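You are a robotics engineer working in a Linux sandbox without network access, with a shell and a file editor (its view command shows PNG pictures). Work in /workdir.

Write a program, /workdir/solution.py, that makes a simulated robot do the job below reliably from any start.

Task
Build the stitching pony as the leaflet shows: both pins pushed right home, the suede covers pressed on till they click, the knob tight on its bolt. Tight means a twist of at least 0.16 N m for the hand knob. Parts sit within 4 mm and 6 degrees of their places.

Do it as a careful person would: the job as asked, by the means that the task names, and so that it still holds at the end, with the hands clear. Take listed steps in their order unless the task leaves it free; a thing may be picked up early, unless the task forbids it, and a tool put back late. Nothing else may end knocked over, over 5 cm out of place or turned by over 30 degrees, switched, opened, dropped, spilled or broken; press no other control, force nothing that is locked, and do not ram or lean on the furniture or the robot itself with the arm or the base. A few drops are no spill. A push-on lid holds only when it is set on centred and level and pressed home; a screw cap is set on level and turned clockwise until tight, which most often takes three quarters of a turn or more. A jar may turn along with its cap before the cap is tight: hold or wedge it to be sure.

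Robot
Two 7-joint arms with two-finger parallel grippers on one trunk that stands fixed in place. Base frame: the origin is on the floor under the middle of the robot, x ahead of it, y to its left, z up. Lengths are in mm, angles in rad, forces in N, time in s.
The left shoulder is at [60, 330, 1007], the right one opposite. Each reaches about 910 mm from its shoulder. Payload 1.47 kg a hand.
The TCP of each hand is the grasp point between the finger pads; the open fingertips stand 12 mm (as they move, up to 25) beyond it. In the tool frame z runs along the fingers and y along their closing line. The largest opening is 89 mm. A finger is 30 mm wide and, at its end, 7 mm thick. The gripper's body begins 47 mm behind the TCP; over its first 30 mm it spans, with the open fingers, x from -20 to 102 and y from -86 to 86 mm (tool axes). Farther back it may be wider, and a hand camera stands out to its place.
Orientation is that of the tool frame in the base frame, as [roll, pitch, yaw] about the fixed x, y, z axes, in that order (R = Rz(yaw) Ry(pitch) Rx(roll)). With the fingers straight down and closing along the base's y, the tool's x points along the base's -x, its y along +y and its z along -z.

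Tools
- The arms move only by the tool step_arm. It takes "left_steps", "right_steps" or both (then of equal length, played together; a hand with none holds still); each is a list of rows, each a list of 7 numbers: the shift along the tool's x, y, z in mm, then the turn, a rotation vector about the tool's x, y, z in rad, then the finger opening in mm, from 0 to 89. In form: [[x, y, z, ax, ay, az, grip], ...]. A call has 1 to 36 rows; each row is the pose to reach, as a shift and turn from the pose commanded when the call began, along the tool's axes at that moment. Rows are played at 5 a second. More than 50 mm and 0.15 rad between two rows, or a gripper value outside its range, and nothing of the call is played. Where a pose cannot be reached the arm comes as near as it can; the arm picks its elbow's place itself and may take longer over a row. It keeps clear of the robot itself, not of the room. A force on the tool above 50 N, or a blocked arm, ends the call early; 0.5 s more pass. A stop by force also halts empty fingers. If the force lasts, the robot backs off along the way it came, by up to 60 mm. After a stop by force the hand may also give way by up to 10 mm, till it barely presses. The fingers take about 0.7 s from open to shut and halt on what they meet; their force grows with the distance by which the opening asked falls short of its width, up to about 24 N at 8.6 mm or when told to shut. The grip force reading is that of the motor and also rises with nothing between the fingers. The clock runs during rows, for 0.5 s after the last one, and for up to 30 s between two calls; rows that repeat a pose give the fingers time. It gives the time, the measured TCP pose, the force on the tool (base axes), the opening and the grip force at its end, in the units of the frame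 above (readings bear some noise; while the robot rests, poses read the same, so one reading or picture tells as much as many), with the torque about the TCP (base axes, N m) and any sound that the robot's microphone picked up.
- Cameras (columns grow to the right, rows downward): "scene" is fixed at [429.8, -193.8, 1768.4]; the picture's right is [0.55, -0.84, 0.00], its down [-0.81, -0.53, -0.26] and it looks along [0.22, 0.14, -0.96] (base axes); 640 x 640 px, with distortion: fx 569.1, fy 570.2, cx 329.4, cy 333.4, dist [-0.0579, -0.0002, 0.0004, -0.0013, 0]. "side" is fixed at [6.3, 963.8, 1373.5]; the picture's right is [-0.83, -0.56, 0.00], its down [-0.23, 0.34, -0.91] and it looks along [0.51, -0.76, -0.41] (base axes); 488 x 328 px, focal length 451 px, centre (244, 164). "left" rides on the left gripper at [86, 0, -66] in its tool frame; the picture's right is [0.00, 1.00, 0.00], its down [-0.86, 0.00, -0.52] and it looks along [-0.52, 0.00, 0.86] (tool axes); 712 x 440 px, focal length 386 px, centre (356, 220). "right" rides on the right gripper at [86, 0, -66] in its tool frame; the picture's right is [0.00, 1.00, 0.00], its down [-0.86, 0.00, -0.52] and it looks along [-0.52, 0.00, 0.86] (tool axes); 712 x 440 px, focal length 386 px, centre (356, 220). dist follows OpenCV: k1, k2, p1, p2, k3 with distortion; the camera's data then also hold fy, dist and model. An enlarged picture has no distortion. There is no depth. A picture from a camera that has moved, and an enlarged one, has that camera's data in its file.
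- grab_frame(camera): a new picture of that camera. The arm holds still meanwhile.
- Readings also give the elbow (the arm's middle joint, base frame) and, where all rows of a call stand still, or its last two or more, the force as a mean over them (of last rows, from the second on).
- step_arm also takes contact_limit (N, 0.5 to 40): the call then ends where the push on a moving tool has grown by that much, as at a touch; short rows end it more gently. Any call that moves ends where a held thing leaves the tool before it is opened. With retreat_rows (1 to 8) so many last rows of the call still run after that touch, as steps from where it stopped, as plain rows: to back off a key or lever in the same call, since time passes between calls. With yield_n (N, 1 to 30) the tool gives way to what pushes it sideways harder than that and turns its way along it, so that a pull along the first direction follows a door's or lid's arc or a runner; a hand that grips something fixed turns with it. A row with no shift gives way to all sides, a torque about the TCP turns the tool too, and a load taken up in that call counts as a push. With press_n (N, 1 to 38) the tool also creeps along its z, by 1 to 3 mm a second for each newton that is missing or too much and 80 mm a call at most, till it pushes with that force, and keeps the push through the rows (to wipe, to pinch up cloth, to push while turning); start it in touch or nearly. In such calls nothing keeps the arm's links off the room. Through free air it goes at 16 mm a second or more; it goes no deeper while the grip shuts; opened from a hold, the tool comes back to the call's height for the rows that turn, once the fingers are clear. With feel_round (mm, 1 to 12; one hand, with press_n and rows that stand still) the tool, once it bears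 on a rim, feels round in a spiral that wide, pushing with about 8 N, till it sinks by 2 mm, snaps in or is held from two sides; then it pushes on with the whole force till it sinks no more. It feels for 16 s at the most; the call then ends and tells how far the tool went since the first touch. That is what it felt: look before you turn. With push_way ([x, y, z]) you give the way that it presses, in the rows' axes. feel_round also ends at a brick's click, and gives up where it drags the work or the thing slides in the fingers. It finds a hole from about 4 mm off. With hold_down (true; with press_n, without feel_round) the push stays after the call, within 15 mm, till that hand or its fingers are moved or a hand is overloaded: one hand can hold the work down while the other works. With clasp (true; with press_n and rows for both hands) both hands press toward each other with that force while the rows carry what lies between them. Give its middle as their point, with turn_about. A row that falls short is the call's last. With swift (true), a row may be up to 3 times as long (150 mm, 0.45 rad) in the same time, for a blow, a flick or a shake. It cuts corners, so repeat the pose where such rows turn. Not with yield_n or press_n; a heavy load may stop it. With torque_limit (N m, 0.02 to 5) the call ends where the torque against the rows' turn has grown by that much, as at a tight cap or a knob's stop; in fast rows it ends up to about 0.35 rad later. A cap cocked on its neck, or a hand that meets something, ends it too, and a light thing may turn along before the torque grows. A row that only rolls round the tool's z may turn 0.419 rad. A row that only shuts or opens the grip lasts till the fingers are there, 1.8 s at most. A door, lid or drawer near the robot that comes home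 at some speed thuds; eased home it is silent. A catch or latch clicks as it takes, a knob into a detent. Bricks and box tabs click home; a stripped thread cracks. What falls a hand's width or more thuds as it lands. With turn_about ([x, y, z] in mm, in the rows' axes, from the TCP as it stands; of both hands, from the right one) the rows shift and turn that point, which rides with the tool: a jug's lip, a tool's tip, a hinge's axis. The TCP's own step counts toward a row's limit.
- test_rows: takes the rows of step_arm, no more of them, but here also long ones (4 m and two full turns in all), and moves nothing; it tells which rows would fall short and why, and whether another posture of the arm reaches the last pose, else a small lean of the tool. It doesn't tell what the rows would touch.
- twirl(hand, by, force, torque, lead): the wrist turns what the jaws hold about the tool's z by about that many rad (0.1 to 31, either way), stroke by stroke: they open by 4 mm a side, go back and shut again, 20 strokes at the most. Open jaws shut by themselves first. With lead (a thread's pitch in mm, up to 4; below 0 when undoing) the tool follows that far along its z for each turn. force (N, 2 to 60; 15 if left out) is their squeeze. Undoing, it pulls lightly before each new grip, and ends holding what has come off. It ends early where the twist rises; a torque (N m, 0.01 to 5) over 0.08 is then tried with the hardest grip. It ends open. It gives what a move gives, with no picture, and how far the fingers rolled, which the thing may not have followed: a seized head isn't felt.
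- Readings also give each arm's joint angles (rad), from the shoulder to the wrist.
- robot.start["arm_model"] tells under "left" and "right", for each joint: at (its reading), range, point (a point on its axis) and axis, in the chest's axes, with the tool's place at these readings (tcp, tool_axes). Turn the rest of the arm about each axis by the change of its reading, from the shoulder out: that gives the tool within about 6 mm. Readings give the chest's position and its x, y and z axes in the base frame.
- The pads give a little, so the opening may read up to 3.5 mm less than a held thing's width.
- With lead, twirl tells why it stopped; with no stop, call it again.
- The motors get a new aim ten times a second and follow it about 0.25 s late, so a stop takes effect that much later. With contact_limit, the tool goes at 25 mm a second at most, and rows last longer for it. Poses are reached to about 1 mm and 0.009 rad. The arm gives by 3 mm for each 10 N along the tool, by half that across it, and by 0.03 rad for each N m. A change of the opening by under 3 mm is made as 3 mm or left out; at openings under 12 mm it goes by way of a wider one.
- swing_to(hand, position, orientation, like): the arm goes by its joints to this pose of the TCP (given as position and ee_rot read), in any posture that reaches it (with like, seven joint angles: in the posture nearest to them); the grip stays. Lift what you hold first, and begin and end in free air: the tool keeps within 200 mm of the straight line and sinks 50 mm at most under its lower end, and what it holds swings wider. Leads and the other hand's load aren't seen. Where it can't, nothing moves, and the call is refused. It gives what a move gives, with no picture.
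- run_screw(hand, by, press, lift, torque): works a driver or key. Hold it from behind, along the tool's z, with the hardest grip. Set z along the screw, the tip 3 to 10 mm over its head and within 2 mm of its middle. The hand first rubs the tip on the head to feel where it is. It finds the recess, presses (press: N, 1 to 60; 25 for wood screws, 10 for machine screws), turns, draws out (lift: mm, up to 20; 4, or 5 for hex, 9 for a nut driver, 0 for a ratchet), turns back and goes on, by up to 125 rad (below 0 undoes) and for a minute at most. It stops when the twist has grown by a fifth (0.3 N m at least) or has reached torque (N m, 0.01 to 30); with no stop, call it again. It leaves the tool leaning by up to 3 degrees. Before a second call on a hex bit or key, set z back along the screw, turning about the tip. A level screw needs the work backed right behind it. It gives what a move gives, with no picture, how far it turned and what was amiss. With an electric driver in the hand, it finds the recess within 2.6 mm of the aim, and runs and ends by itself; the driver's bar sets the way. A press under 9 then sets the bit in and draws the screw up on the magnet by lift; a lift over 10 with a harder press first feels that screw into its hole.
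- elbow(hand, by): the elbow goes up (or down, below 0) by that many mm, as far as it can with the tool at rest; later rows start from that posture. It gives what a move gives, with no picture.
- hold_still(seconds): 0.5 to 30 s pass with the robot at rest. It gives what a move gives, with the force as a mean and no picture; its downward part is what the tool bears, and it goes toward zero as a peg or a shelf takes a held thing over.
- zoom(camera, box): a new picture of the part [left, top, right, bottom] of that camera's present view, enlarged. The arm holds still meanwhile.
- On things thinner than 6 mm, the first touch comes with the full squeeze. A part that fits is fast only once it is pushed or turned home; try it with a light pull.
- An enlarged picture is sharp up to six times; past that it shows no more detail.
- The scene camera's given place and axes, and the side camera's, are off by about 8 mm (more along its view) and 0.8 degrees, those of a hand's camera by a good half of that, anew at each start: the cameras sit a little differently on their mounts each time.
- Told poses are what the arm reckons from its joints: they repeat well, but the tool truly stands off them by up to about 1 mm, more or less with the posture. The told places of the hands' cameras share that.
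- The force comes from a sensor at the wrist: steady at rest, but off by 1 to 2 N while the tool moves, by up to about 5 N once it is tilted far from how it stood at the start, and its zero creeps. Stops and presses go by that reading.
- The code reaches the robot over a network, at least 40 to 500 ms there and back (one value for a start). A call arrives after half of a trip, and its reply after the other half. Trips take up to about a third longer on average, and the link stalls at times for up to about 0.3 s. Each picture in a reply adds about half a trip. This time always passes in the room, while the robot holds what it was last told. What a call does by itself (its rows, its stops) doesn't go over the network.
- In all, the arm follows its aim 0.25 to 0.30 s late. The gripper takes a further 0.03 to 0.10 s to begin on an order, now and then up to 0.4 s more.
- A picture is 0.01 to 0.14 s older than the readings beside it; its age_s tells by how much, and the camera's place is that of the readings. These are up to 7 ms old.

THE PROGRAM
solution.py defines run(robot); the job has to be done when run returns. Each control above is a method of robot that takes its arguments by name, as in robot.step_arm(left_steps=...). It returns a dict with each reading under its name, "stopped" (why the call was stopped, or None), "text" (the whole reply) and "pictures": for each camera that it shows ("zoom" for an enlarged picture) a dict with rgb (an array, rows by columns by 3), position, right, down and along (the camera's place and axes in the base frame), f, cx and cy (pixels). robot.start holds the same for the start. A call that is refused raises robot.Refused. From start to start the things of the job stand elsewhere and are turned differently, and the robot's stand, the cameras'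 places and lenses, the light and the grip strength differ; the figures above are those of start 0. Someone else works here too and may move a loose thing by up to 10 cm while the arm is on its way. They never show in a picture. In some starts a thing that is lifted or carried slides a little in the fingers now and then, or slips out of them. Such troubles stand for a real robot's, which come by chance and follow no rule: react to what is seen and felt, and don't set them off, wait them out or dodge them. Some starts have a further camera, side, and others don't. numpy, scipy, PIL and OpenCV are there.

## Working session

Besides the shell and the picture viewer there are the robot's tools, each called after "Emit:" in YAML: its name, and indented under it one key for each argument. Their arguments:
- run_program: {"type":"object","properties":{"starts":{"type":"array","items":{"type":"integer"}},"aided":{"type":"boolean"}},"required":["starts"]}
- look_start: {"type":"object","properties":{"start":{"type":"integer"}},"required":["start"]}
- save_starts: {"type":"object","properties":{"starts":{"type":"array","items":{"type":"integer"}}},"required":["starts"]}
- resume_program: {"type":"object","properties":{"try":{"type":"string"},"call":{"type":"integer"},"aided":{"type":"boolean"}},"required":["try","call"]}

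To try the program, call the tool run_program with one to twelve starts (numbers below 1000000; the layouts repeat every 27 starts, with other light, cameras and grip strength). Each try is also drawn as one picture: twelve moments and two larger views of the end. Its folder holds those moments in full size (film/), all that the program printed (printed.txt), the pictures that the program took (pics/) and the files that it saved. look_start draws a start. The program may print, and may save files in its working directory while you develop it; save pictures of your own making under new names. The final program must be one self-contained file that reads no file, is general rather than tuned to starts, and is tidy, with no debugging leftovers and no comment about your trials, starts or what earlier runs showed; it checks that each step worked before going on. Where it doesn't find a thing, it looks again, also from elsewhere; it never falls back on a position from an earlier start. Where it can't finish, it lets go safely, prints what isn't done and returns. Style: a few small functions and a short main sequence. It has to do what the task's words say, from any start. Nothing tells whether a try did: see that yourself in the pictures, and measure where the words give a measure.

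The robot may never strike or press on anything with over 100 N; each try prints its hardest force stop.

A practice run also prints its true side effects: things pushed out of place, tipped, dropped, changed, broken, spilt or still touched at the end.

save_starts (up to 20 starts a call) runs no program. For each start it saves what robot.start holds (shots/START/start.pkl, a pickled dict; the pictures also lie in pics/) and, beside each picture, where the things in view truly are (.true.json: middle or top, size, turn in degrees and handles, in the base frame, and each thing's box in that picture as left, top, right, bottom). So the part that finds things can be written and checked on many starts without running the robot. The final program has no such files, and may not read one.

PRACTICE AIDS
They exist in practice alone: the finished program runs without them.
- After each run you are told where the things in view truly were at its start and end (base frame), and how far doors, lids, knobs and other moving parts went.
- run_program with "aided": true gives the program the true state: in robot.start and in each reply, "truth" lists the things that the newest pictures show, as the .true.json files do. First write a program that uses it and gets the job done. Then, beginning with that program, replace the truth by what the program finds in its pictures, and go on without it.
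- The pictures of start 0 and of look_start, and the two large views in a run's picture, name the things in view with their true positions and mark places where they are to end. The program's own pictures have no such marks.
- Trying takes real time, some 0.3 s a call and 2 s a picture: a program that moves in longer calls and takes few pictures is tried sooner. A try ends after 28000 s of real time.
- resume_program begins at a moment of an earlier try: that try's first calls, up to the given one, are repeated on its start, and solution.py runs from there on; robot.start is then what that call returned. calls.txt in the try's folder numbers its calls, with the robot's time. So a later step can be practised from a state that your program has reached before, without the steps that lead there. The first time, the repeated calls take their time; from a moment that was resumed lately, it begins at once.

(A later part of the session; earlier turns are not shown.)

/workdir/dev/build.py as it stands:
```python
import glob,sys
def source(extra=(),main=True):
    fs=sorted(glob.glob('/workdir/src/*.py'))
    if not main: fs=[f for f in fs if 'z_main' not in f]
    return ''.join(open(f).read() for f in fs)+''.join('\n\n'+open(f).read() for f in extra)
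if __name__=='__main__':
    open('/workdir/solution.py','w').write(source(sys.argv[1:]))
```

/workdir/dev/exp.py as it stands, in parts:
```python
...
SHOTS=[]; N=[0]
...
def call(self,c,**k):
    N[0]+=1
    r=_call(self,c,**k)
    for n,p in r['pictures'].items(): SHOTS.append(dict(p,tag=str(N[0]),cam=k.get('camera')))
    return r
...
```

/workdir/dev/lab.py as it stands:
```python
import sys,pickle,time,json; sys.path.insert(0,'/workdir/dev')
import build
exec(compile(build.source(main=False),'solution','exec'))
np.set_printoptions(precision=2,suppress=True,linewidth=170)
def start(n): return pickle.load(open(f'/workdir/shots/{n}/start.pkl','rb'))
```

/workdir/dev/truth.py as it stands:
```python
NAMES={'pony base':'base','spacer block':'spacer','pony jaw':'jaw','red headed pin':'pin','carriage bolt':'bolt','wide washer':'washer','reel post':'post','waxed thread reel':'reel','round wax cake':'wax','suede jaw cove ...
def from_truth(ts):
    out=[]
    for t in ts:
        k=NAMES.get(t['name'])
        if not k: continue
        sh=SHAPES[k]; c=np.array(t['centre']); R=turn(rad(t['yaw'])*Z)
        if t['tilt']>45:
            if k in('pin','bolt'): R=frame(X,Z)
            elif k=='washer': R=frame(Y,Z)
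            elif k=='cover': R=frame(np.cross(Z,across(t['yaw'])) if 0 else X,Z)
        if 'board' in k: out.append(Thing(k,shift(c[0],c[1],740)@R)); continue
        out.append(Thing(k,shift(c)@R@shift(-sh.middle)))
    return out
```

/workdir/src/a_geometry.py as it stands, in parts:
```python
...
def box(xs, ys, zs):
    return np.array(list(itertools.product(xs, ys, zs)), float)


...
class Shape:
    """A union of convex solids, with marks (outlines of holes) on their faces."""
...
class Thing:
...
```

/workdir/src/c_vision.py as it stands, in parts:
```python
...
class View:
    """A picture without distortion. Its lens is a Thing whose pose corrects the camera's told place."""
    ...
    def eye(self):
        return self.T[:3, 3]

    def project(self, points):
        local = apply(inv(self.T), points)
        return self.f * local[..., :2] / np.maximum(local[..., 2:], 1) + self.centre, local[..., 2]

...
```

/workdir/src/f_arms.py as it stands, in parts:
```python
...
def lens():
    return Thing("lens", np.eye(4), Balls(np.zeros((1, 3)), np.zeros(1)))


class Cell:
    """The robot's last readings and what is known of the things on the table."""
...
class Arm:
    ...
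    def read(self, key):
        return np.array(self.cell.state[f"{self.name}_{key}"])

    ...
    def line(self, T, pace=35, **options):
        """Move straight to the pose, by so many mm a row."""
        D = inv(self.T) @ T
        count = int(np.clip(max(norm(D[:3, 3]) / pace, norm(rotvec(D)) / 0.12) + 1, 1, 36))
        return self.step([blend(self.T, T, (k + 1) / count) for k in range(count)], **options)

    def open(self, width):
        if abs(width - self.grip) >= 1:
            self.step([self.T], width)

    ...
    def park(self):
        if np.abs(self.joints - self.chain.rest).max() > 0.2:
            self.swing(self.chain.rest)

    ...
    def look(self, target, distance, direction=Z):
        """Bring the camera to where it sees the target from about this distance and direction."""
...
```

View /tmp/m.png

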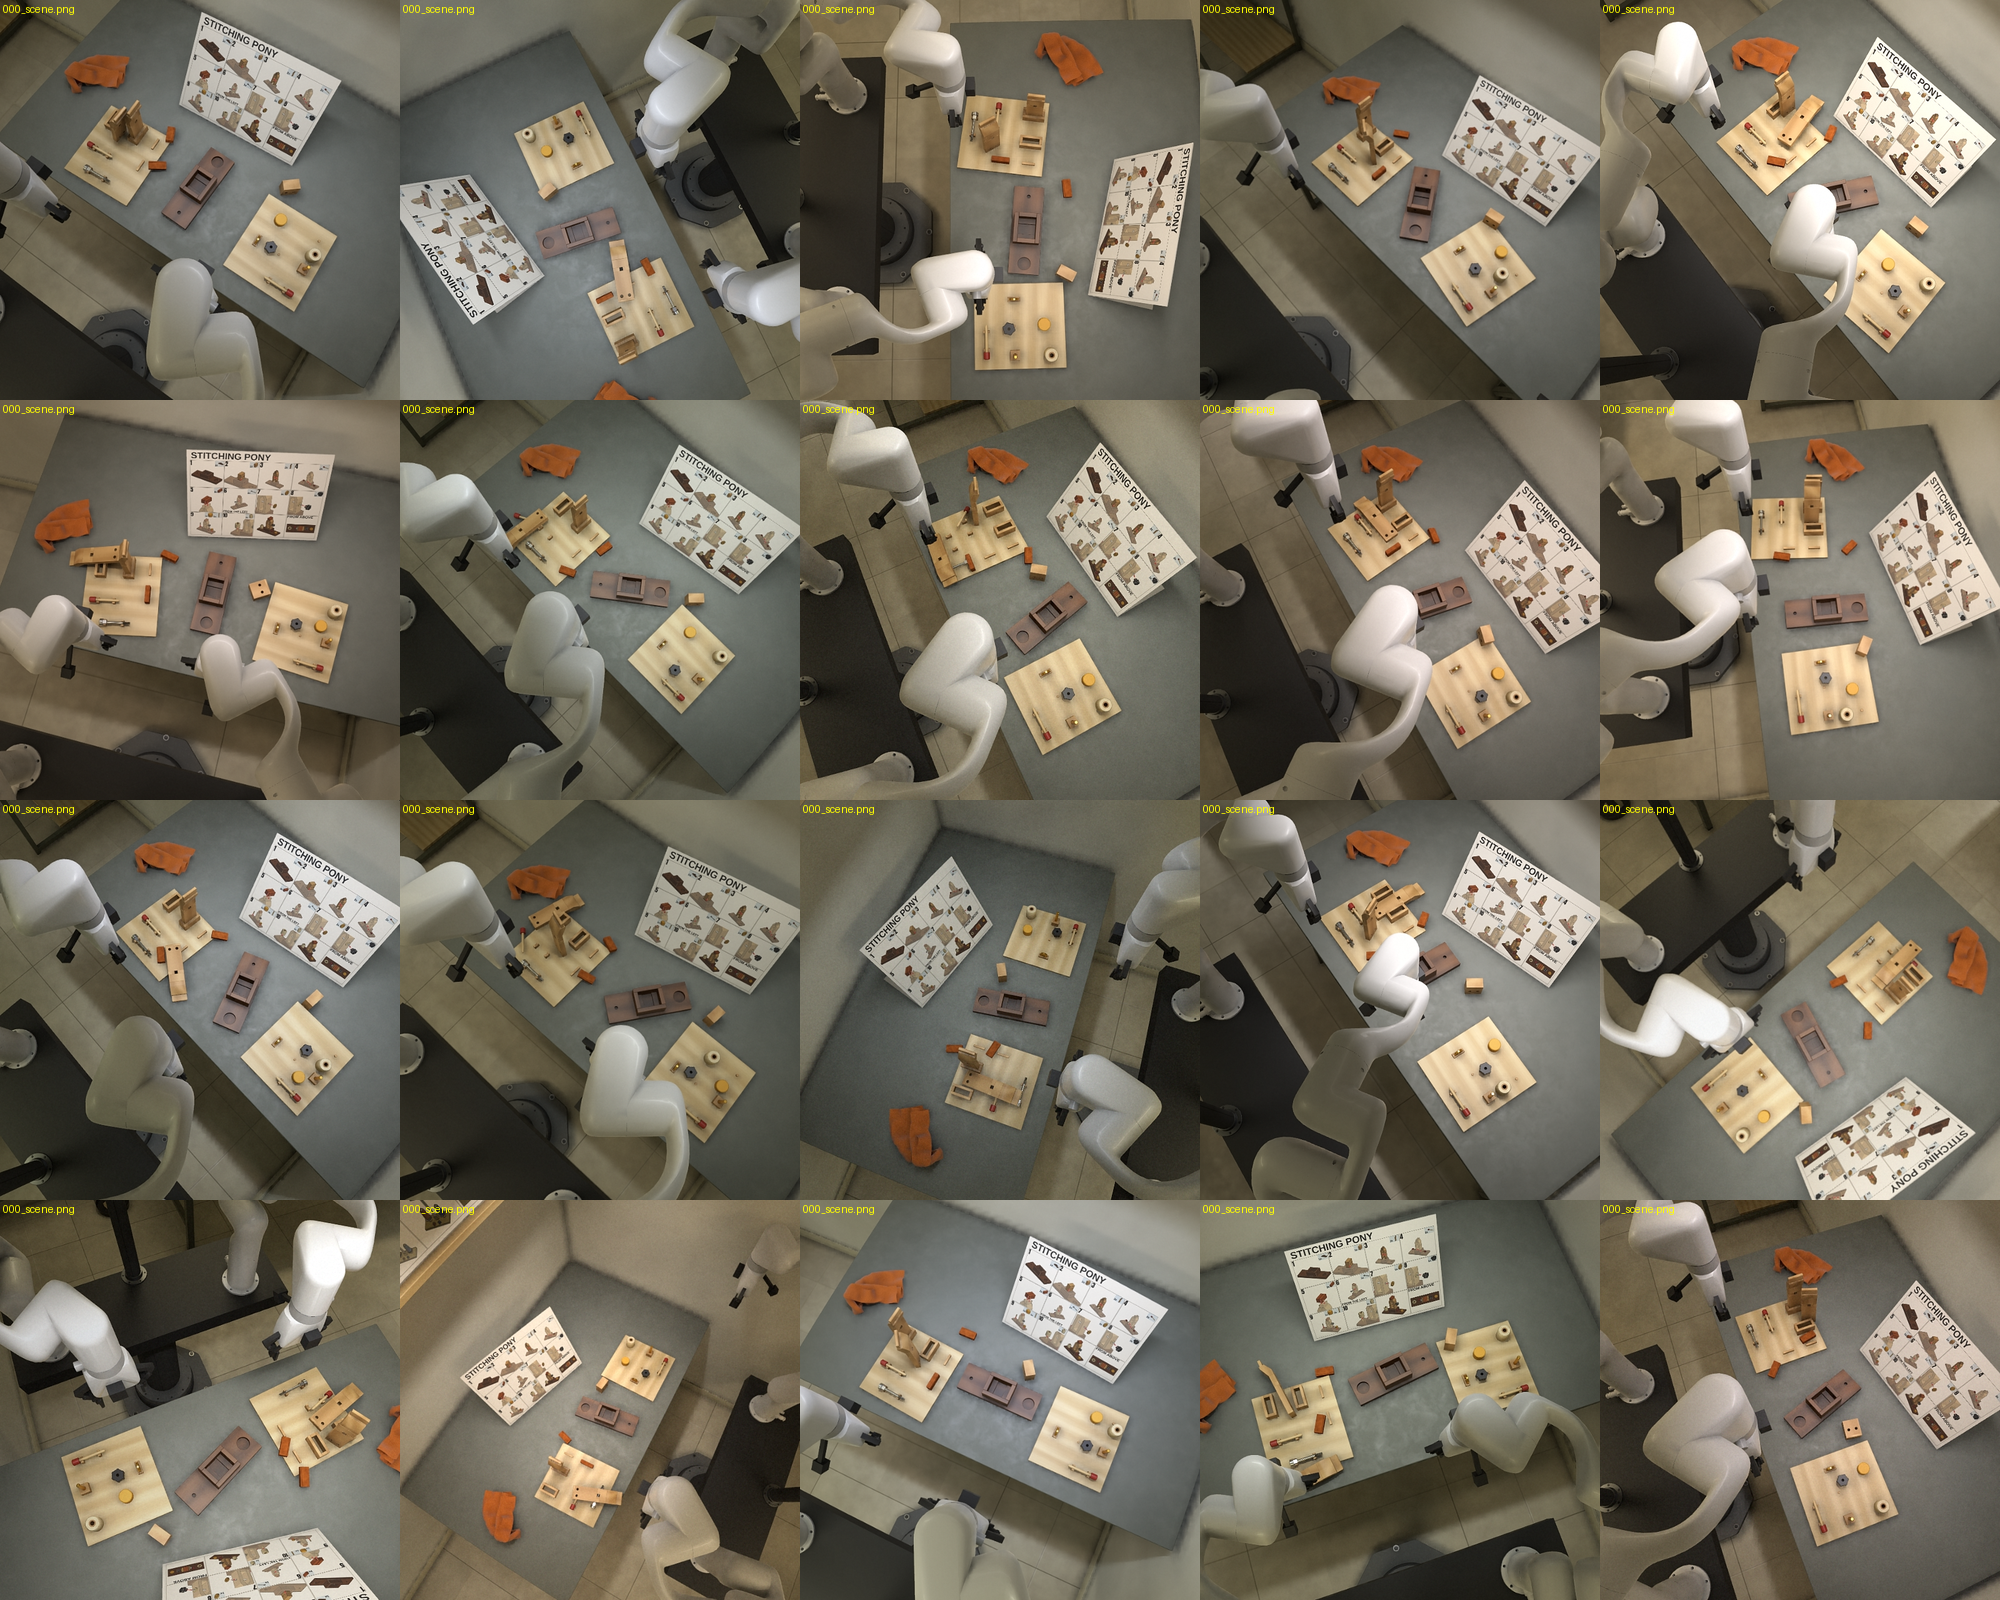

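```bash
cd /workdir && cat > /tmp/s1.py <<'EOF'
def run(robot):
    cell=Cell(robot); truth=robot.start['truth']; DATA=[]
    def rec(arm,tag):
        p=SHOTS[-1]; DATA.append(dict(pic=p,tag=tag,cam=arm.name if arm else 'scene',state={k:v for k,v in cell.state.items() if k not in('pictures','text','truth')}))
    cell.things=[Thing('clutter',np.eye(4),Shape([box((380,900),(60,520),(740,950)),box((380,950),(-600,60),(740,830)),box((900,1100),(-500,400),(740,1030))],step=50))]
    for arm in cell.arms: arm.park()
    r=cell.call('grab_frame',camera='scene'); rec(None,'full'); truth=r['truth']; by={t['name']:t for t in truth}
    P=r['pictures']['scene']; v=View(P,lens())
    aims=[np.array(by[n]['centre'],float) for n in('pony jaw board' if 'pony jaw board' in by else 'jaw board','pony base','pony parts board')]
    for a in aims:
        uv,z=v.project(a+[40,0,0]); h=260*v.f/z; b=np.clip(np.r_[uv-h,uv+h],0,640).round().astype(int).tolist(); cell.call('zoom',camera='scene',box=b); rec(None,'zoom')
    for arm,a,s in((cell.left,aims[0],1),(cell.right,aims[2],-1)):
        a=a+[30,-30*s,20]
        for tgt,d,dirs in((a,380,[(-.9,.3*s,1),(0,.7*s,1),(0,0,1),(-.3,-.8*s,1)]),(aims[1],300,[(0,.2*s,1),(-.9,0,1)])):
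            for k in dirs:
                try: arm.look(tgt,d,np.array(k)); rec(arm,'look')
                except Trouble as e: print(e,k)
        arm.park()
    pickle.dump(dict(data=DATA,truth=truth,start={k:v for k,v in robot.start.items() if k!='pictures'}),open('survey.pkl','wb'))
EOF
python3 - <<'EOF'
import json
print([(t['name'],list(t)) for t in json.load(open('/workdir/shots/17/pics/000_scene.true.json'))][-4:] if isinstance(json.load(open('/workdir/shots/17/pics/000_scene.true.json')),list) else json.load(open('/workdir/shots/17/pics/000_scene.true.json')).keys())
EOF
python3 dev/build.py dev/exp.py /tmp/s1.py
```

```text
dict_keys(['time_s', 'things'])
```

Emit:
run_program:
  starts: [0,1,4,5]
  aided: true

```text
start 0: the program crashed; ended at 13 s after 3 calls; force stops 0; side effects: none; picture: runs/024_start0/film.png
truly, at the start (base frame, mm): pony base middle [711.0, 20.0, 769.0], turned -2.0 degrees; spacer block middle [859.0, -212.0, 768.0], turned 39.0 degrees; pony jaw middle [718.0, 304.0, 842.0], turned -90.0 degrees; red headed pin middle [638.0, 343.0, 765.0], turned -179.0 degrees; pony jaw middle [752.0, 269.0, 844.0], turned -87.0 degrees; red headed pin middle [590.0, -333.0, 765.0], turned 178.0 degrees; carriage bolt middle [570.0, 301.0, 765.0], turned 20.0 degrees; wide washer middle [670.0, -215.0, 763.0], turned -180.0 degrees; reel post middle [670.0, -370.0, 784.0], turned 90.0 degrees; waxed thread reel middle [717.0, -372.0, 772.0], turned -35.0 degrees; round wax cake middle [758.0, -241.0, 762.0], turned -118.0 degrees; suede jaw cover middle [807.0, 193.0, 755.0], turned 3.0 degrees; suede jaw cover middle [699.0, 167.0, 754.0], turned -87.0 degrees; hand knob middle [671.0, -258.0, 762.0], turned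 71.0 degrees; pony parts board middle [685.0, -290.0, 754.0], turned -90.0 degrees; jaw board middle [666.0, 296.0, 758.0], turned -87.0 degrees
truly, at the end (base frame, mm): pony base middle [711.0, 20.0, 769.0], turned -2.0 degrees; spacer block middle [859.0, -212.0, 768.0], turned 39.0 degrees; pony jaw middle [718.0, 304.0, 842.0], turned -90.0 degrees; red headed pin middle [638.0, 343.0, 765.0], turned -179.0 degrees; pony jaw middle [752.0, 269.0, 844.0], turned -87.0 degrees; red headed pin middle [590.0, -333.0, 765.0], turned 178.0 degrees; carriage bolt middle [570.0, 301.0, 765.0], turned 20.0 degrees; wide washer middle [670.0, -215.0, 763.0], turned -180.0 degrees; reel post middle [670.0, -370.0, 784.0], turned 90.0 degrees; waxed thread reel middle [717.0, -372.0, 772.0], turned -35.0 degrees; round wax cake middle [758.0, -241.0, 762.0], turned -118.0 degrees; suede jaw cover middle [807.0, 193.0, 755.0], turned 3.0 degrees; suede jaw cover middle [699.0, 167.0, 754.0], turned -87.0 degrees; hand knob middle [671.0, -258.0, 762.0], turned 71.0 degrees
Traceback (most recent call last):
  File "solution.py", line 955, in run
    aims=[np.array(by[n]['centre'],float) for n in('pony jaw board' if 'pony jaw board' in by else 'jaw board','pony base','pony parts board')]
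                   ~~^^^
KeyError: 'jaw board'

start 1: the program crashed; ended at 13 s after 3 calls; force stops 0; side effects: none; picture: runs/024_start1/film.png
truly, at the start (base frame, mm): pony base middle [709.0, -14.0, 769.0], turned -7.0 degrees; spacer block middle [738.0, -171.0, 777.0], turned -75.0 degrees; pony jaw middle [720.0, 353.0, 844.0], turned -90.0 degrees; red headed pin middle [610.0, 338.0, 765.0], turned 178.0 degrees; pony jaw middle [636.0, 151.0, 757.0], turned 90.0 degrees; red headed pin middle [540.0, -333.0, 765.0], turned 178.0 degrees; carriage bolt middle [540.0, 299.0, 765.0], turned 52.0 degrees; wide washer middle [620.0, -215.0, 763.0], turned -180.0 degrees; reel post middle [620.0, -370.0, 784.0], turned 90.0 degrees; waxed thread reel middle [720.0, -370.0, 772.0], turned 90.0 degrees; round wax cake middle [689.0, -299.0, 762.0], turned -64.0 degrees; suede jaw cover middle [720.0, 205.0, 761.0], turned -90.0 degrees; suede jaw cover middle [557.0, 178.0, 756.0], turned -127.0 degrees; hand knob middle [606.0, -306.0, 762.0], turned 176.0 degrees; jaw board middle [635.0, 290.0, 758.0], turned -90.0 degrees; pony parts board middle [635.0, -290.0, 754.0], turned -90.0 degrees
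truly, at the end (base frame, mm): pony base middle [709.0, -14.0, 769.0], turned -7.0 degrees; spacer block middle [738.0, -171.0, 777.0], turned -75.0 degrees; pony jaw middle [720.0, 353.0, 844.0], turned -90.0 degrees; red headed pin middle [610.0, 338.0, 765.0], turned 178.0 degrees; pony jaw middle [636.0, 151.0, 757.0], turned 90.0 degrees; red headed pin middle [540.0, -333.0, 765.0], turned 178.0 degrees; carriage bolt middle [540.0, 299.0, 765.0], turned 52.0 degrees; wide washer middle [620.0, -215.0, 763.0], turned -180.0 degrees; reel post middle [620.0, -370.0, 784.0], turned 90.0 degrees; waxed thread reel middle [720.0, -370.0, 772.0], turned 90.0 degrees; round wax cake middle [689.0, -299.0, 762.0], turned -64.0 degrees; suede jaw cover middle [720.0, 205.0, 761.0], turned -90.0 degrees; suede jaw cover middle [557.0, 178.0, 756.0], turned -127.0 degrees; hand knob middle [606.0, -306.0, 762.0], turned 176.0 degrees
Traceback (most recent call last):
  File "solution.py", line 955, in run
    aims=[np.array(by[n]['centre'],float) for n in('pony jaw board' if 'pony jaw board' in by else 'jaw board','pony base','pony parts board')]
                   ~~^^^
KeyError: 'jaw board'

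start 4: the program crashed; ended at 12 s after 3 calls; force stops 0; side effects: none; picture: runs/024_start4/film.png
truly, at the start (base frame, mm): pony base middle [565.0, 60.0, 769.0], turned 153.0 degrees; spacer block middle [693.0, -164.0, 768.0], turned -171.0 degrees; pony jaw middle [644.0, 381.0, 844.0], turned 93.0 degrees; red headed pin middle [515.0, 370.0, 765.0], turned -178.0 degrees; pony jaw middle [649.0, 312.0, 778.0], turned -141.0 degrees; red headed pin middle [418.0, -294.0, 765.0], turned -173.0 degrees; carriage bolt middle [447.0, 327.0, 765.0], turned -4.0 degrees; wide washer middle [479.0, -166.0, 763.0], turned -171.0 degrees; reel post middle [503.0, -319.0, 784.0], turned 99.0 degrees; waxed thread reel middle [601.0, -304.0, 772.0], turned 99.0 degrees; round wax cake middle [556.0, -191.0, 762.0], turned -67.0 degrees; suede jaw cover middle [697.0, 228.0, 753.0], turned 3.0 degrees; suede jaw cover middle [508.0, 261.0, 756.0], turned -137.0 degrees; hand knob middle [519.0, -260.0, 762.0], turned -107.0 degrees; jaw board middle [542.0, 324.0, 758.0], turned -87.0 degrees; pony parts board middle [505.0, -238.0, 754.0], turned -81.0 degrees
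truly, at the end (base frame, mm): pony base middle [565.0, 60.0, 769.0], turned 153.0 degrees; spacer block middle [693.0, -164.0, 768.0], turned -171.0 degrees; pony jaw middle [644.0, 381.0, 844.0], turned 93.0 degrees; red headed pin middle [515.0, 370.0, 765.0], turned -178.0 degrees; pony jaw middle [649.0, 312.0, 778.0], turned -141.0 degrees; red headed pin middle [418.0, -294.0, 765.0], turned -173.0 degrees; carriage bolt middle [447.0, 327.0, 765.0], turned -4.0 degrees; wide washer middle [479.0, -166.0, 763.0], turned -171.0 degrees; reel post middle [503.0, -319.0, 784.0], turned 99.0 degrees; waxed thread reel middle [601.0, -304.0, 772.0], turned 99.0 degrees; round wax cake middle [556.0, -191.0, 762.0], turned -67.0 degrees; suede jaw cover middle [697.0, 228.0, 753.0], turned 3.0 degrees; suede jaw cover middle [508.0, 261.0, 756.0], turned -137.0 degrees; hand knob middle [519.0, -260.0, 762.0], turned -107.0 degrees
Traceback (most recent call last):
  File "solution.py", line 955, in run
    aims=[np.array(by[n]['centre'],float) for n in('pony jaw board' if 'pony jaw board' in by else 'jaw board','pony base','pony parts board')]
                   ~~^^^
KeyError: 'jaw board'

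start 5: the program crashed; ended at 13 s after 3 calls; force stops 0; side effects: none; picture: runs/024_start5/film.png
truly, at the start (base frame, mm): pony base middle [703.0, -98.0, 769.0], turned -180.0 degrees; spacer block middle [744.0, -236.0, 755.0], turned 121.0 degrees; pony jaw middle [724.0, 294.0, 777.0], turned -79.0 degrees; red headed pin middle [597.0, 227.0, 765.0], turned -171.0 degrees; pony jaw middle [719.0, 174.0, 844.0], turned -79.0 degrees; red headed pin middle [548.0, -425.0, 765.0], turned 174.0 degrees; carriage bolt middle [535.0, 176.0, 765.0], turned 23.0 degrees; wide washer middle [637.0, -313.0, 763.0], turned 176.0 degrees; reel post middle [625.0, -468.0, 784.0], turned 86.0 degrees; waxed thread reel middle [725.0, -475.0, 772.0], turned 86.0 degrees; round wax cake middle [672.0, -442.0, 762.0], turned 95.0 degrees; suede jaw cover middle [788.0, 69.0, 752.0], turned -13.0 degrees; suede jaw cover middle [646.0, 101.0, 761.0], turned -79.0 degrees; hand knob middle [660.0, -367.0, 762.0], turned 58.0 degrees; jaw board middle [630.0, 185.0, 758.0], turned -79.0 degrees; pony parts board middle [646.0, -389.0, 754.0], turned -94.0 degrees
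truly, at the end (base frame, mm): pony base middle [703.0, -98.0, 769.0], turned -180.0 degrees; spacer block middle [744.0, -236.0, 755.0], turned 121.0 degrees; pony jaw middle [724.0, 294.0, 777.0], turned -79.0 degrees; red headed pin middle [597.0, 227.0, 765.0], turned -171.0 degrees; pony jaw middle [719.0, 174.0, 844.0], turned -79.0 degrees; red headed pin middle [548.0, -425.0, 765.0], turned 174.0 degrees; carriage bolt middle [535.0, 176.0, 765.0], turned 23.0 degrees; wide washer middle [637.0, -313.0, 763.0], turned 176.0 degrees; reel post middle [625.0, -468.0, 784.0], turned 86.0 degrees; waxed thread reel middle [725.0, -475.0, 772.0], turned 86.0 degrees; round wax cake middle [672.0, -442.0, 762.0], turned 95.0 degrees; suede jaw cover middle [788.0, 69.0, 752.0], turned -13.0 degrees; suede jaw cover middle [646.0, 101.0, 761.0], turned -79.0 degrees; hand knob middle [660.0, -367.0, 762.0], turned 58.0 degrees
Traceback (most recent call last):
  File "solution.py", line 955, in run
    aims=[np.array(by[n]['centre'],float) for n in('pony jaw board' if 'pony jaw board' in by else 'jaw board','pony base','pony parts board')]
                   ~~^^^
KeyError: 'jaw board'
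```

```bash
cd /workdir; ls -la --time-style=full-iso runs/02[4-7]*/survey.pkl; nproc; free -g; uptime
```

```text
2
               total        used        free      shared  buff/cache   available
Mem:               3           0           3           0           0           3
Swap:              0           0           0
 05:43:50 up  1:45,  0 users,  load average: 0.21, 0.12, 0.09ls: cannot access 'runs/02[4-7]*/survey.pkl': No such file or directory
```

```bash
cd /workdir && python3 - <<'EOF'
s=open('/tmp/s1.py').read()
s=s.replace("truth=r['truth']; by={t['name']:t for t in truth}","by={t['name']:t for t in truth+r['truth']}; truth=r['truth']+[t for t in truth if 'board' in t['name']]")
s=s.replace("aims=[np.array(by[n]['centre'],float) for n in('pony jaw board' if 'pony jaw board' in by else 'jaw board','pony base','pony parts board')]",
"c=lambda n:np.array(by[n]['centre'],float); aims=[c('carriage bolt')+[95,-10,0],c('pony base'),c('wide washer')+[15,-75,0]]")
open('/tmp/s1.py','w').write(s)
EOF
python3 dev/build.py dev/exp.py /tmp/s1.py
```

```text
(no output)
```

Emit:
run_program:
  starts: [0,1,4,5]
  aided: true

```text
start 0: the program ran to its end; ended at 60 s after 32 calls; force stops 0; side effects: none; picture: runs/025_start0/film.png
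truly, at the start (base frame, mm): pony base middle [711.0, 20.0, 769.0], turned -2.0 degrees; spacer block middle [859.0, -212.0, 768.0], turned 39.0 degrees; pony jaw middle [718.0, 304.0, 842.0], turned -90.0 degrees; red headed pin middle [638.0, 343.0, 765.0], turned -179.0 degrees; pony jaw middle [752.0, 269.0, 844.0], turned -87.0 degrees; red headed pin middle [590.0, -333.0, 765.0], turned 178.0 degrees; carriage bolt middle [570.0, 301.0, 765.0], turned 20.0 degrees; wide washer middle [670.0, -215.0, 763.0], turned -180.0 degrees; reel post middle [670.0, -370.0, 784.0], turned 90.0 degrees; waxed thread reel middle [717.0, -372.0, 772.0], turned -35.0 degrees; round wax cake middle [758.0, -241.0, 762.0], turned -118.0 degrees; suede jaw cover middle [807.0, 193.0, 755.0], turned 3.0 degrees; suede jaw cover middle [699.0, 167.0, 754.0], turned -87.0 degrees; hand knob middle [671.0, -258.0, 762.0], turned 71.0 degrees; pony parts board middle [685.0, -290.0, 754.0], turned -90.0 degrees; jaw board middle [666.0, 296.0, 758.0], turned -87.0 degrees
truly, at the end (base frame, mm): pony base middle [711.0, 20.0, 769.0], turned -2.0 degrees; spacer block middle [859.0, -212.0, 768.0], turned 39.0 degrees; pony jaw middle [718.0, 304.0, 842.0], turned -90.0 degrees; red headed pin middle [638.0, 343.0, 765.0], turned -179.0 degrees; pony jaw middle [752.0, 269.0, 844.0], turned -87.0 degrees; red headed pin middle [590.0, -333.0, 765.0], turned 178.0 degrees; carriage bolt middle [570.0, 301.0, 765.0], turned 20.0 degrees; wide washer middle [670.0, -215.0, 763.0], turned -180.0 degrees; reel post middle [670.0, -370.0, 784.0], turned 90.0 degrees; waxed thread reel middle [717.0, -372.0, 772.0], turned -35.0 degrees; round wax cake middle [758.0, -241.0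, 762.0], turned -118.0 degrees; suede jaw cover middle [807.0, 193.0, 755.0], turned 3.0 degrees; suede jaw cover middle [699.0, 167.0, 754.0], turned -87.0 degrees; hand knob middle [671.0, -258.0, 762.0], turned 71.0 degrees

start 1: the program ran to its end; ended at 63 s after 32 calls; force stops 0; side effects: none; picture: runs/025_start1/film.png
truly, at the start (base frame, mm): pony base middle [709.0, -14.0, 769.0], turned -7.0 degrees; spacer block middle [738.0, -171.0, 777.0], turned -75.0 degrees; pony jaw middle [720.0, 353.0, 844.0], turned -90.0 degrees; red headed pin middle [610.0, 338.0, 765.0], turned 178.0 degrees; pony jaw middle [636.0, 151.0, 757.0], turned 90.0 degrees; red headed pin middle [540.0, -333.0, 765.0], turned 178.0 degrees; carriage bolt middle [540.0, 299.0, 765.0], turned 52.0 degrees; wide washer middle [620.0, -215.0, 763.0], turned -180.0 degrees; reel post middle [620.0, -370.0, 784.0], turned 90.0 degrees; waxed thread reel middle [720.0, -370.0, 772.0], turned 90.0 degrees; round wax cake middle [689.0, -299.0, 762.0], turned -64.0 degrees; suede jaw cover middle [720.0, 205.0, 761.0], turned -90.0 degrees; suede jaw cover middle [557.0, 178.0, 756.0], turned -127.0 degrees; hand knob middle [606.0, -306.0, 762.0], turned 176.0 degrees; jaw board middle [635.0, 290.0, 758.0], turned -90.0 degrees; pony parts board middle [635.0, -290.0, 754.0], turned -90.0 degrees
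truly, at the end (base frame, mm): pony base middle [709.0, -14.0, 769.0], turned -7.0 degrees; spacer block middle [738.0, -171.0, 777.0], turned -75.0 degrees; pony jaw middle [720.0, 353.0, 844.0], turned -90.0 degrees; red headed pin middle [610.0, 338.0, 765.0], turned 178.0 degrees; pony jaw middle [636.0, 151.0, 757.0], turned 90.0 degrees; red headed pin middle [540.0, -333.0, 765.0], turned 178.0 degrees; carriage bolt middle [540.0, 299.0, 765.0], turned 52.0 degrees; wide washer middle [620.0, -215.0, 763.0], turned -180.0 degrees; reel post middle [620.0, -370.0, 784.0], turned 90.0 degrees; waxed thread reel middle [720.0, -370.0, 772.0], turned 90.0 degrees; round wax cake middle [689.0, -299.0, 762.0], turned -64.0 degrees; suede jaw cover middle [720.0, 205.0, 761.0], turned -90.0 degrees; suede jaw cover middle [557.0, 178.0, 756.0], turned -127.0 degrees; hand knob middle [606.0, -306.0, 762.0], turned 176.0 degrees

start 4: the program ran to its end; ended at 68 s after 31 calls; force stops 0; side effects: none; picture: runs/025_start4/film.png
truly, at the start (base frame, mm): pony base middle [565.0, 60.0, 769.0], turned 153.0 degrees; spacer block middle [693.0, -164.0, 768.0], turned -171.0 degrees; pony jaw middle [644.0, 381.0, 844.0], turned 93.0 degrees; red headed pin middle [515.0, 370.0, 765.0], turned -178.0 degrees; pony jaw middle [649.0, 312.0, 778.0], turned -141.0 degrees; red headed pin middle [418.0, -294.0, 765.0], turned -173.0 degrees; carriage bolt middle [447.0, 327.0, 765.0], turned -4.0 degrees; wide washer middle [479.0, -166.0, 763.0], turned -171.0 degrees; reel post middle [503.0, -319.0, 784.0], turned 99.0 degrees; waxed thread reel middle [601.0, -304.0, 772.0], turned 99.0 degrees; round wax cake middle [556.0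, -191.0, 762.0], turned -67.0 degrees; suede jaw cover middle [697.0, 228.0, 753.0], turned 3.0 degrees; suede jaw cover middle [508.0, 261.0, 756.0], turned -137.0 degrees; hand knob middle [519.0, -260.0, 762.0], turned -107.0 degrees; jaw board middle [542.0, 324.0, 758.0], turned -87.0 degrees; pony parts board middle [505.0, -238.0, 754.0], turned -81.0 degrees
truly, at the end (base frame, mm): pony base middle [565.0, 60.0, 769.0], turned 153.0 degrees; spacer block middle [693.0, -164.0, 768.0], turned -171.0 degrees; pony jaw middle [644.0, 381.0, 844.0], turned 93.0 degrees; red headed pin middle [515.0, 370.0, 765.0], turned -178.0 degrees; pony jaw middle [649.0, 312.0, 778.0], turned -141.0 degrees; red headed pin middle [418.0, -294.0, 765.0], turned -173.0 degrees; carriage bolt middle [447.0, 327.0, 765.0], turned -4.0 degrees; wide washer middle [479.0, -166.0, 763.0], turned -171.0 degrees; reel post middle [503.0, -319.0, 784.0], turned 99.0 degrees; waxed thread reel middle [601.0, -304.0, 772.0], turned 99.0 degrees; round wax cake middle [556.0, -191.0, 762.0], turned -67.0 degrees; suede jaw cover middle [697.0, 228.0, 753.0], turned 3.0 degrees; suede jaw cover middle [508.0, 261.0, 756.0], turned -137.0 degrees; hand knob middle [519.0, -260.0, 762.0], turned -107.0 degrees
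the right arm was stopped: stopped in row 12 (right hand): the arm was blocked (forearm on something outside); the commanded pose is now the measured one (0, -0.7, 1)

start 5: the program ran to its end; ended at 66 s after 32 calls; force stops 0; side effects: none; picture: runs/025_start5/film.png
truly, at the start (base frame, mm): pony base middle [703.0, -98.0, 769.0], turned -180.0 degrees; spacer block middle [744.0, -236.0, 755.0], turned 121.0 degrees; pony jaw middle [724.0, 294.0, 777.0], turned -79.0 degrees; red headed pin middle [597.0, 227.0, 765.0], turned -171.0 degrees; pony jaw middle [719.0, 174.0, 844.0], turned -79.0 degrees; red headed pin middle [548.0, -425.0, 765.0], turned 174.0 degrees; carriage bolt middle [535.0, 176.0, 765.0], turned 23.0 degrees; wide washer middle [637.0, -313.0, 763.0], turned 176.0 degrees; reel post middle [625.0, -468.0, 784.0], turned 86.0 degrees; waxed thread reel middle [725.0, -475.0, 772.0], turned 86.0 degrees; round wax cake middle [672.0, -442.0, 762.0], turned 95.0 degrees; suede jaw cover middle [788.0, 69.0, 752.0], turned -13.0 degrees; suede jaw cover middle [646.0, 101.0, 761.0], turned -79.0 degrees; hand knob middle [660.0, -367.0, 762.0], turned 58.0 degrees; jaw board middle [630.0, 185.0, 758.0], turned -79.0 degrees; pony parts board middle [646.0, -389.0, 754.0], turned -94.0 degrees
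truly, at the end (base frame, mm): pony base middle [703.0, -98.0, 769.0], turned -180.0 degrees; spacer block middle [744.0, -236.0, 755.0], turned 121.0 degrees; pony jaw middle [724.0, 294.0, 777.0], turned -79.0 degrees; red headed pin middle [597.0, 227.0, 765.0], turned -171.0 degrees; pony jaw middle [719.0, 174.0, 844.0], turned -79.0 degrees; red headed pin middle [548.0, -425.0, 765.0], turned 174.0 degrees; carriage bolt middle [535.0, 176.0, 765.0], turned 23.0 degrees; wide washer middle [637.0, -313.0, 763.0], turned 176.0 degrees; reel post middle [625.0, -468.0, 784.0], turned 86.0 degrees; waxed thread reel middle [725.0, -475.0, 772.0], turned 86.0 degrees; round wax cake middle [672.0, -442.0, 762.0], turned 95.0 degrees; suede jaw cover middle [788.0, 69.0, 752.0], turned -13.0 degrees; suede jaw cover middle [646.0, 101.0, 761.0], turned -79.0 degrees; hand knob middle [660.0, -367.0, 762.0], turned 58.0 degrees
```

```bash
cd /workdir; ls -la --time-style=full-iso runs/025*/survey.pkl runs/025*/solution.py; uptime
```

```text
-rw-r--r-- 1 agent agent    48612 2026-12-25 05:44:22.610255227 +0000 runs/025_start0/solution.py
-rw-r--r-- 1 agent agent 16217649 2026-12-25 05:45:14.479105034 +0000 runs/025_start0/survey.pkl
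-rw-r--r-- 1 agent agent    48612 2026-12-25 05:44:25.237966793 +0000 runs/025_start1/solution.py
-rw-r--r-- 1 agent agent 16217647 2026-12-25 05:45:19.435105271 +0000 runs/025_start1/survey.pkl
-rw-r--r-- 1 agent agent    48612 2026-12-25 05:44:23.010632754 +0000 runs/025_start4/solution.py
-rw-r--r-- 1 agent agent 15277051 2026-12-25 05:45:19.767105287 +0000 runs/025_start4/survey.pkl
-rw-r--r-- 1 agent agent    48612 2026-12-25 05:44:21.687116752 +0000 runs/025_start5/solution.py
-rw-r--r-- 1 agent agent 16217506 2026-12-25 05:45:17.639105185 +0000 runs/025_start5/survey.pkl
 05:45:32 up  1:47,  0 users,  load average: 0.13, 0.12, 0.09
```

```bash
cd /workdir; cat runs/025_start4/calls.txt | tail -14; ls runs/025_start4/film; python3 - <<'EOF'
import pickle,numpy as np
np.set_printoptions(precision=2,suppress=True,linewidth=170)
d=pickle.load(open('/workdir/runs/025_start4/survey.pkl','rb'))
for x in d['data']:
    if x['cam']!='scene': s=x['state']; c=x['cam']; print(c,s['clock'],np.array(s[c+'_position']),np.array(s[c+'_joint angles']),s[c+'_elbow'])
EOF
```

```text
18 30.4 s grab_frame
19 35.1 s step_arm
20 40.5 s step_arm
21 40.6 s grab_frame
22 44.8 s step_arm
23 47.9 s step_arm
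24 48.0 s grab_frame
25 51.2 s step_arm
26 51.3 s grab_frame
27 53.8 s step_arm
28 54.0 s grab_frame
29 63.1 s step_arm
30 63.3 s grab_frame
31 68.2 s step_arm
00_0s.png
01_6s.png
02_12s.png
03_12s.png
04_19s.png
05_24s.png
06_41s.png
07_48s.png
08_54s.png
09_63s.png
10_68s.png
11_68s.png
left 16.2 [ 415.   385.  1011.7] [ 0.15 -0.84 -0.61  2.77  0.48  0.7  -1.77] [-123.1, 386.9, 1234.8]
left 19.3 [ 517.5  430.1 1033. ] [ 0.09 -0.2  -0.53  2.17  0.62  1.05 -0.63] [50.1, 358.0, 1303.1]
left 21.7 [ 524.9  314.5 1070.9] [ 0.2  -0.31 -0.22  2.17  0.16  0.94 -0.62] [22.0, 348.9, 1302.0]
left 24.4 [ 490.5  199.4 1049.2] [ 0.3  -0.34  0.08  2.25 -0.27  0.93 -0.66] [14.1, 340.1, 1301.1]
left 27.1 [ 518.1  158.3 1034.3] [ 0.38 -0.27 -0.12  2.3   0.48  0.7  -0.53] [37.0, 346.1, 1303.0]
left 30.3 [ 424.8  114.9 1012.1] [ 0.57 -0.58 -0.06  2.7   0.22  0.38 -1.34] [-35.9, 395.2, 1281.0]
right 40.5 [ 372.5 -326.3 1004.2] [ 0.59 -1.16 -0.83  2.75 -0.27  0.95 -2.48] [-129.0, -505.1, 1155.9]
right 47.9 [ 523.7 -267.  1070.3] [ 1.07 -0.11 -1.07  1.85  0.3   1.35 -1.63] [96.9, -359.0, 1300.9]
right 51.2 [ 469.7 -126.7 1054.4] [ 1.15 -0.2  -0.56  2.   -0.29  1.22 -0.96] [79.1, -354.1, 1303.1]
right 53.8 [563.7 -45.  954.6] [ 0.94  0.32 -0.7   1.87  0.98  1.08 -1.81] [165.0, -245.1, 1271.9]
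right 63.1 [422.1   5.8 915.7] [-0.69 -0.29  1.52  2.73  0.09 -0.39 -0.86] [30.8, -237.9, 1289.1]
```

View /workdir/runs/025_start4/film.png

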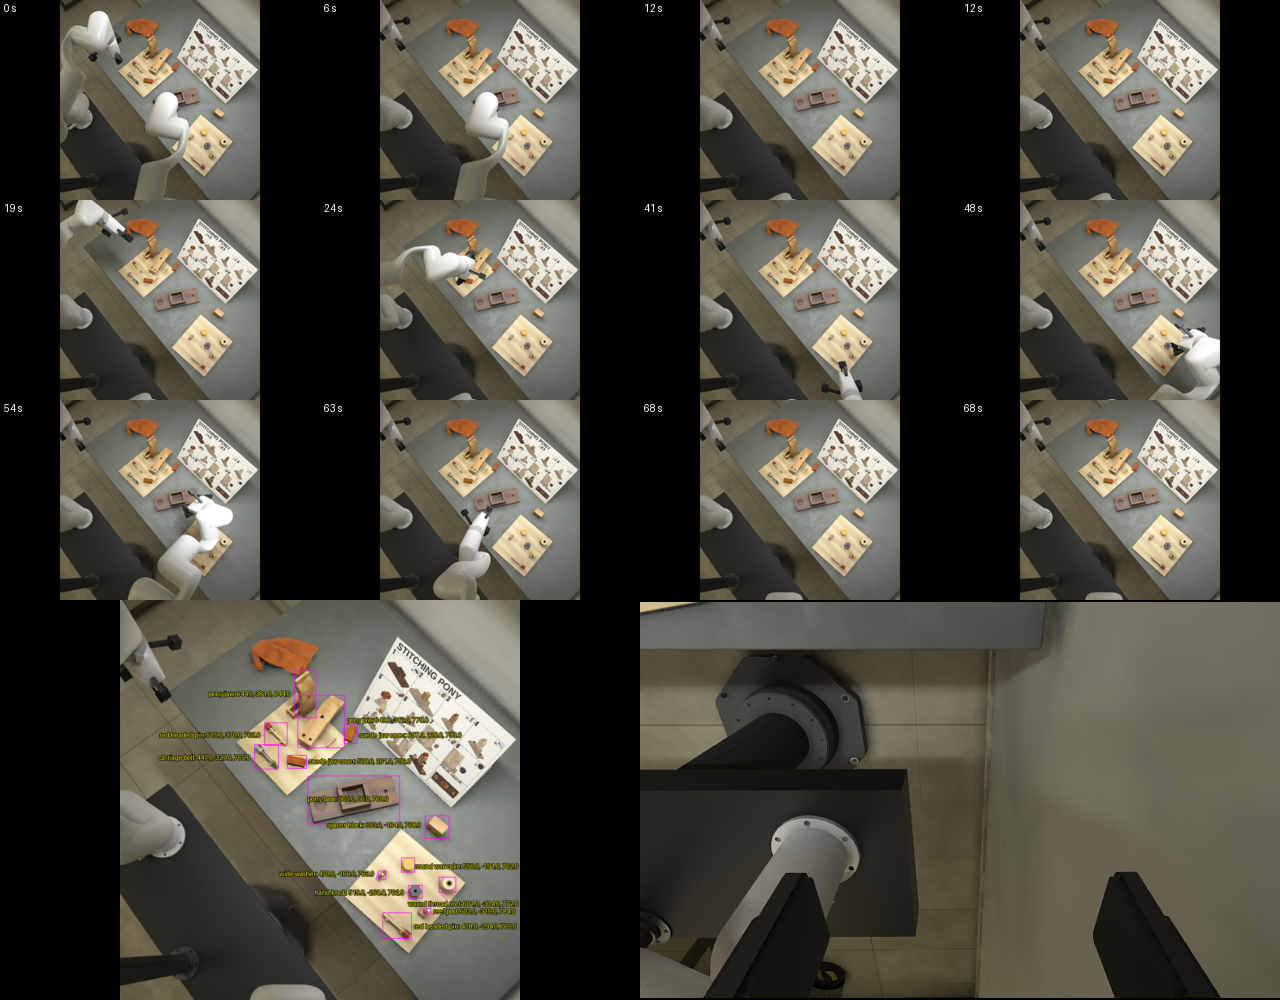

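```bash
cd /workdir
cp /tmp/s1.py dev/s1.py
cat > /tmp/t.py <<'EOF'
exec(open('/workdir/dev/lab.py').read())
ims=[]
for n in (0,2,4,5,9,12,14,15,16,17):
    s=start(n); p=s['pictures']['scene']
    xs,ys=np.meshgrid(np.arange(1500,200,-4.),np.arange(1100,-900,-4.),indexing='ij')
    P=np.stack([xs,ys,xs*0+740],-1)-p['position']; L=np.stack([P@p['right'],P@p['down'],P@p['along']],-1)
    K=np.array([[p['f'],0,p['cx']],[0,p.get('fy',p['f']),p['cy']],[0,0,1]])
    uv=cv2.projectPoints(L.reshape(-1,3),np.zeros(3),np.zeros(3),K,np.array(p.get('dist',np.zeros(5))))[0].reshape(xs.shape+(2,))
    im=cv2.remap(p['rgb'],uv.astype(np.float32),None,cv2.INTER_LINEAR); im=(255*(im/255.)**.7).astype(np.uint8)
    for y in range(1000,-900,-200): cv2.line(im,((1100-y)//4,0),((1100-y)//4,6),(255,255,0)); cv2.putText(im,str(y),((1100-y)//4-10,16),0,.3,(255,255,0))
    for x in range(1400,200,-200): cv2.putText(im,'-'+str(x),(0,(1500-x)//4+3),0,.3,(255,255,0))
    cv2.putText(im,str(n),(470,315),0,.5,(255,255,0)); ims.append(im)
    print(n,[(t['name'][-10:],t['centre'],t['yaw'],t['size']) for f in('scene','side') for t in json.load(open(f'shots/{n}/pics/000_{f}.true.json'))['things'] if 'leaflet' in t['name'] or 'flannel' in t['name']][:2])
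ims+=[ims[0]*0]*2
cv2.imwrite('/tmp/m.png',np.vstack([np.hstack(ims[k:k+3]) for k in range(0,12,3)])[...,::-1])
EOF
python3 /tmp/t.py
```

```text
0 []
2 []
4 []
5 []
9 []
12 []
14 []
15 []
16 []
17 []
```

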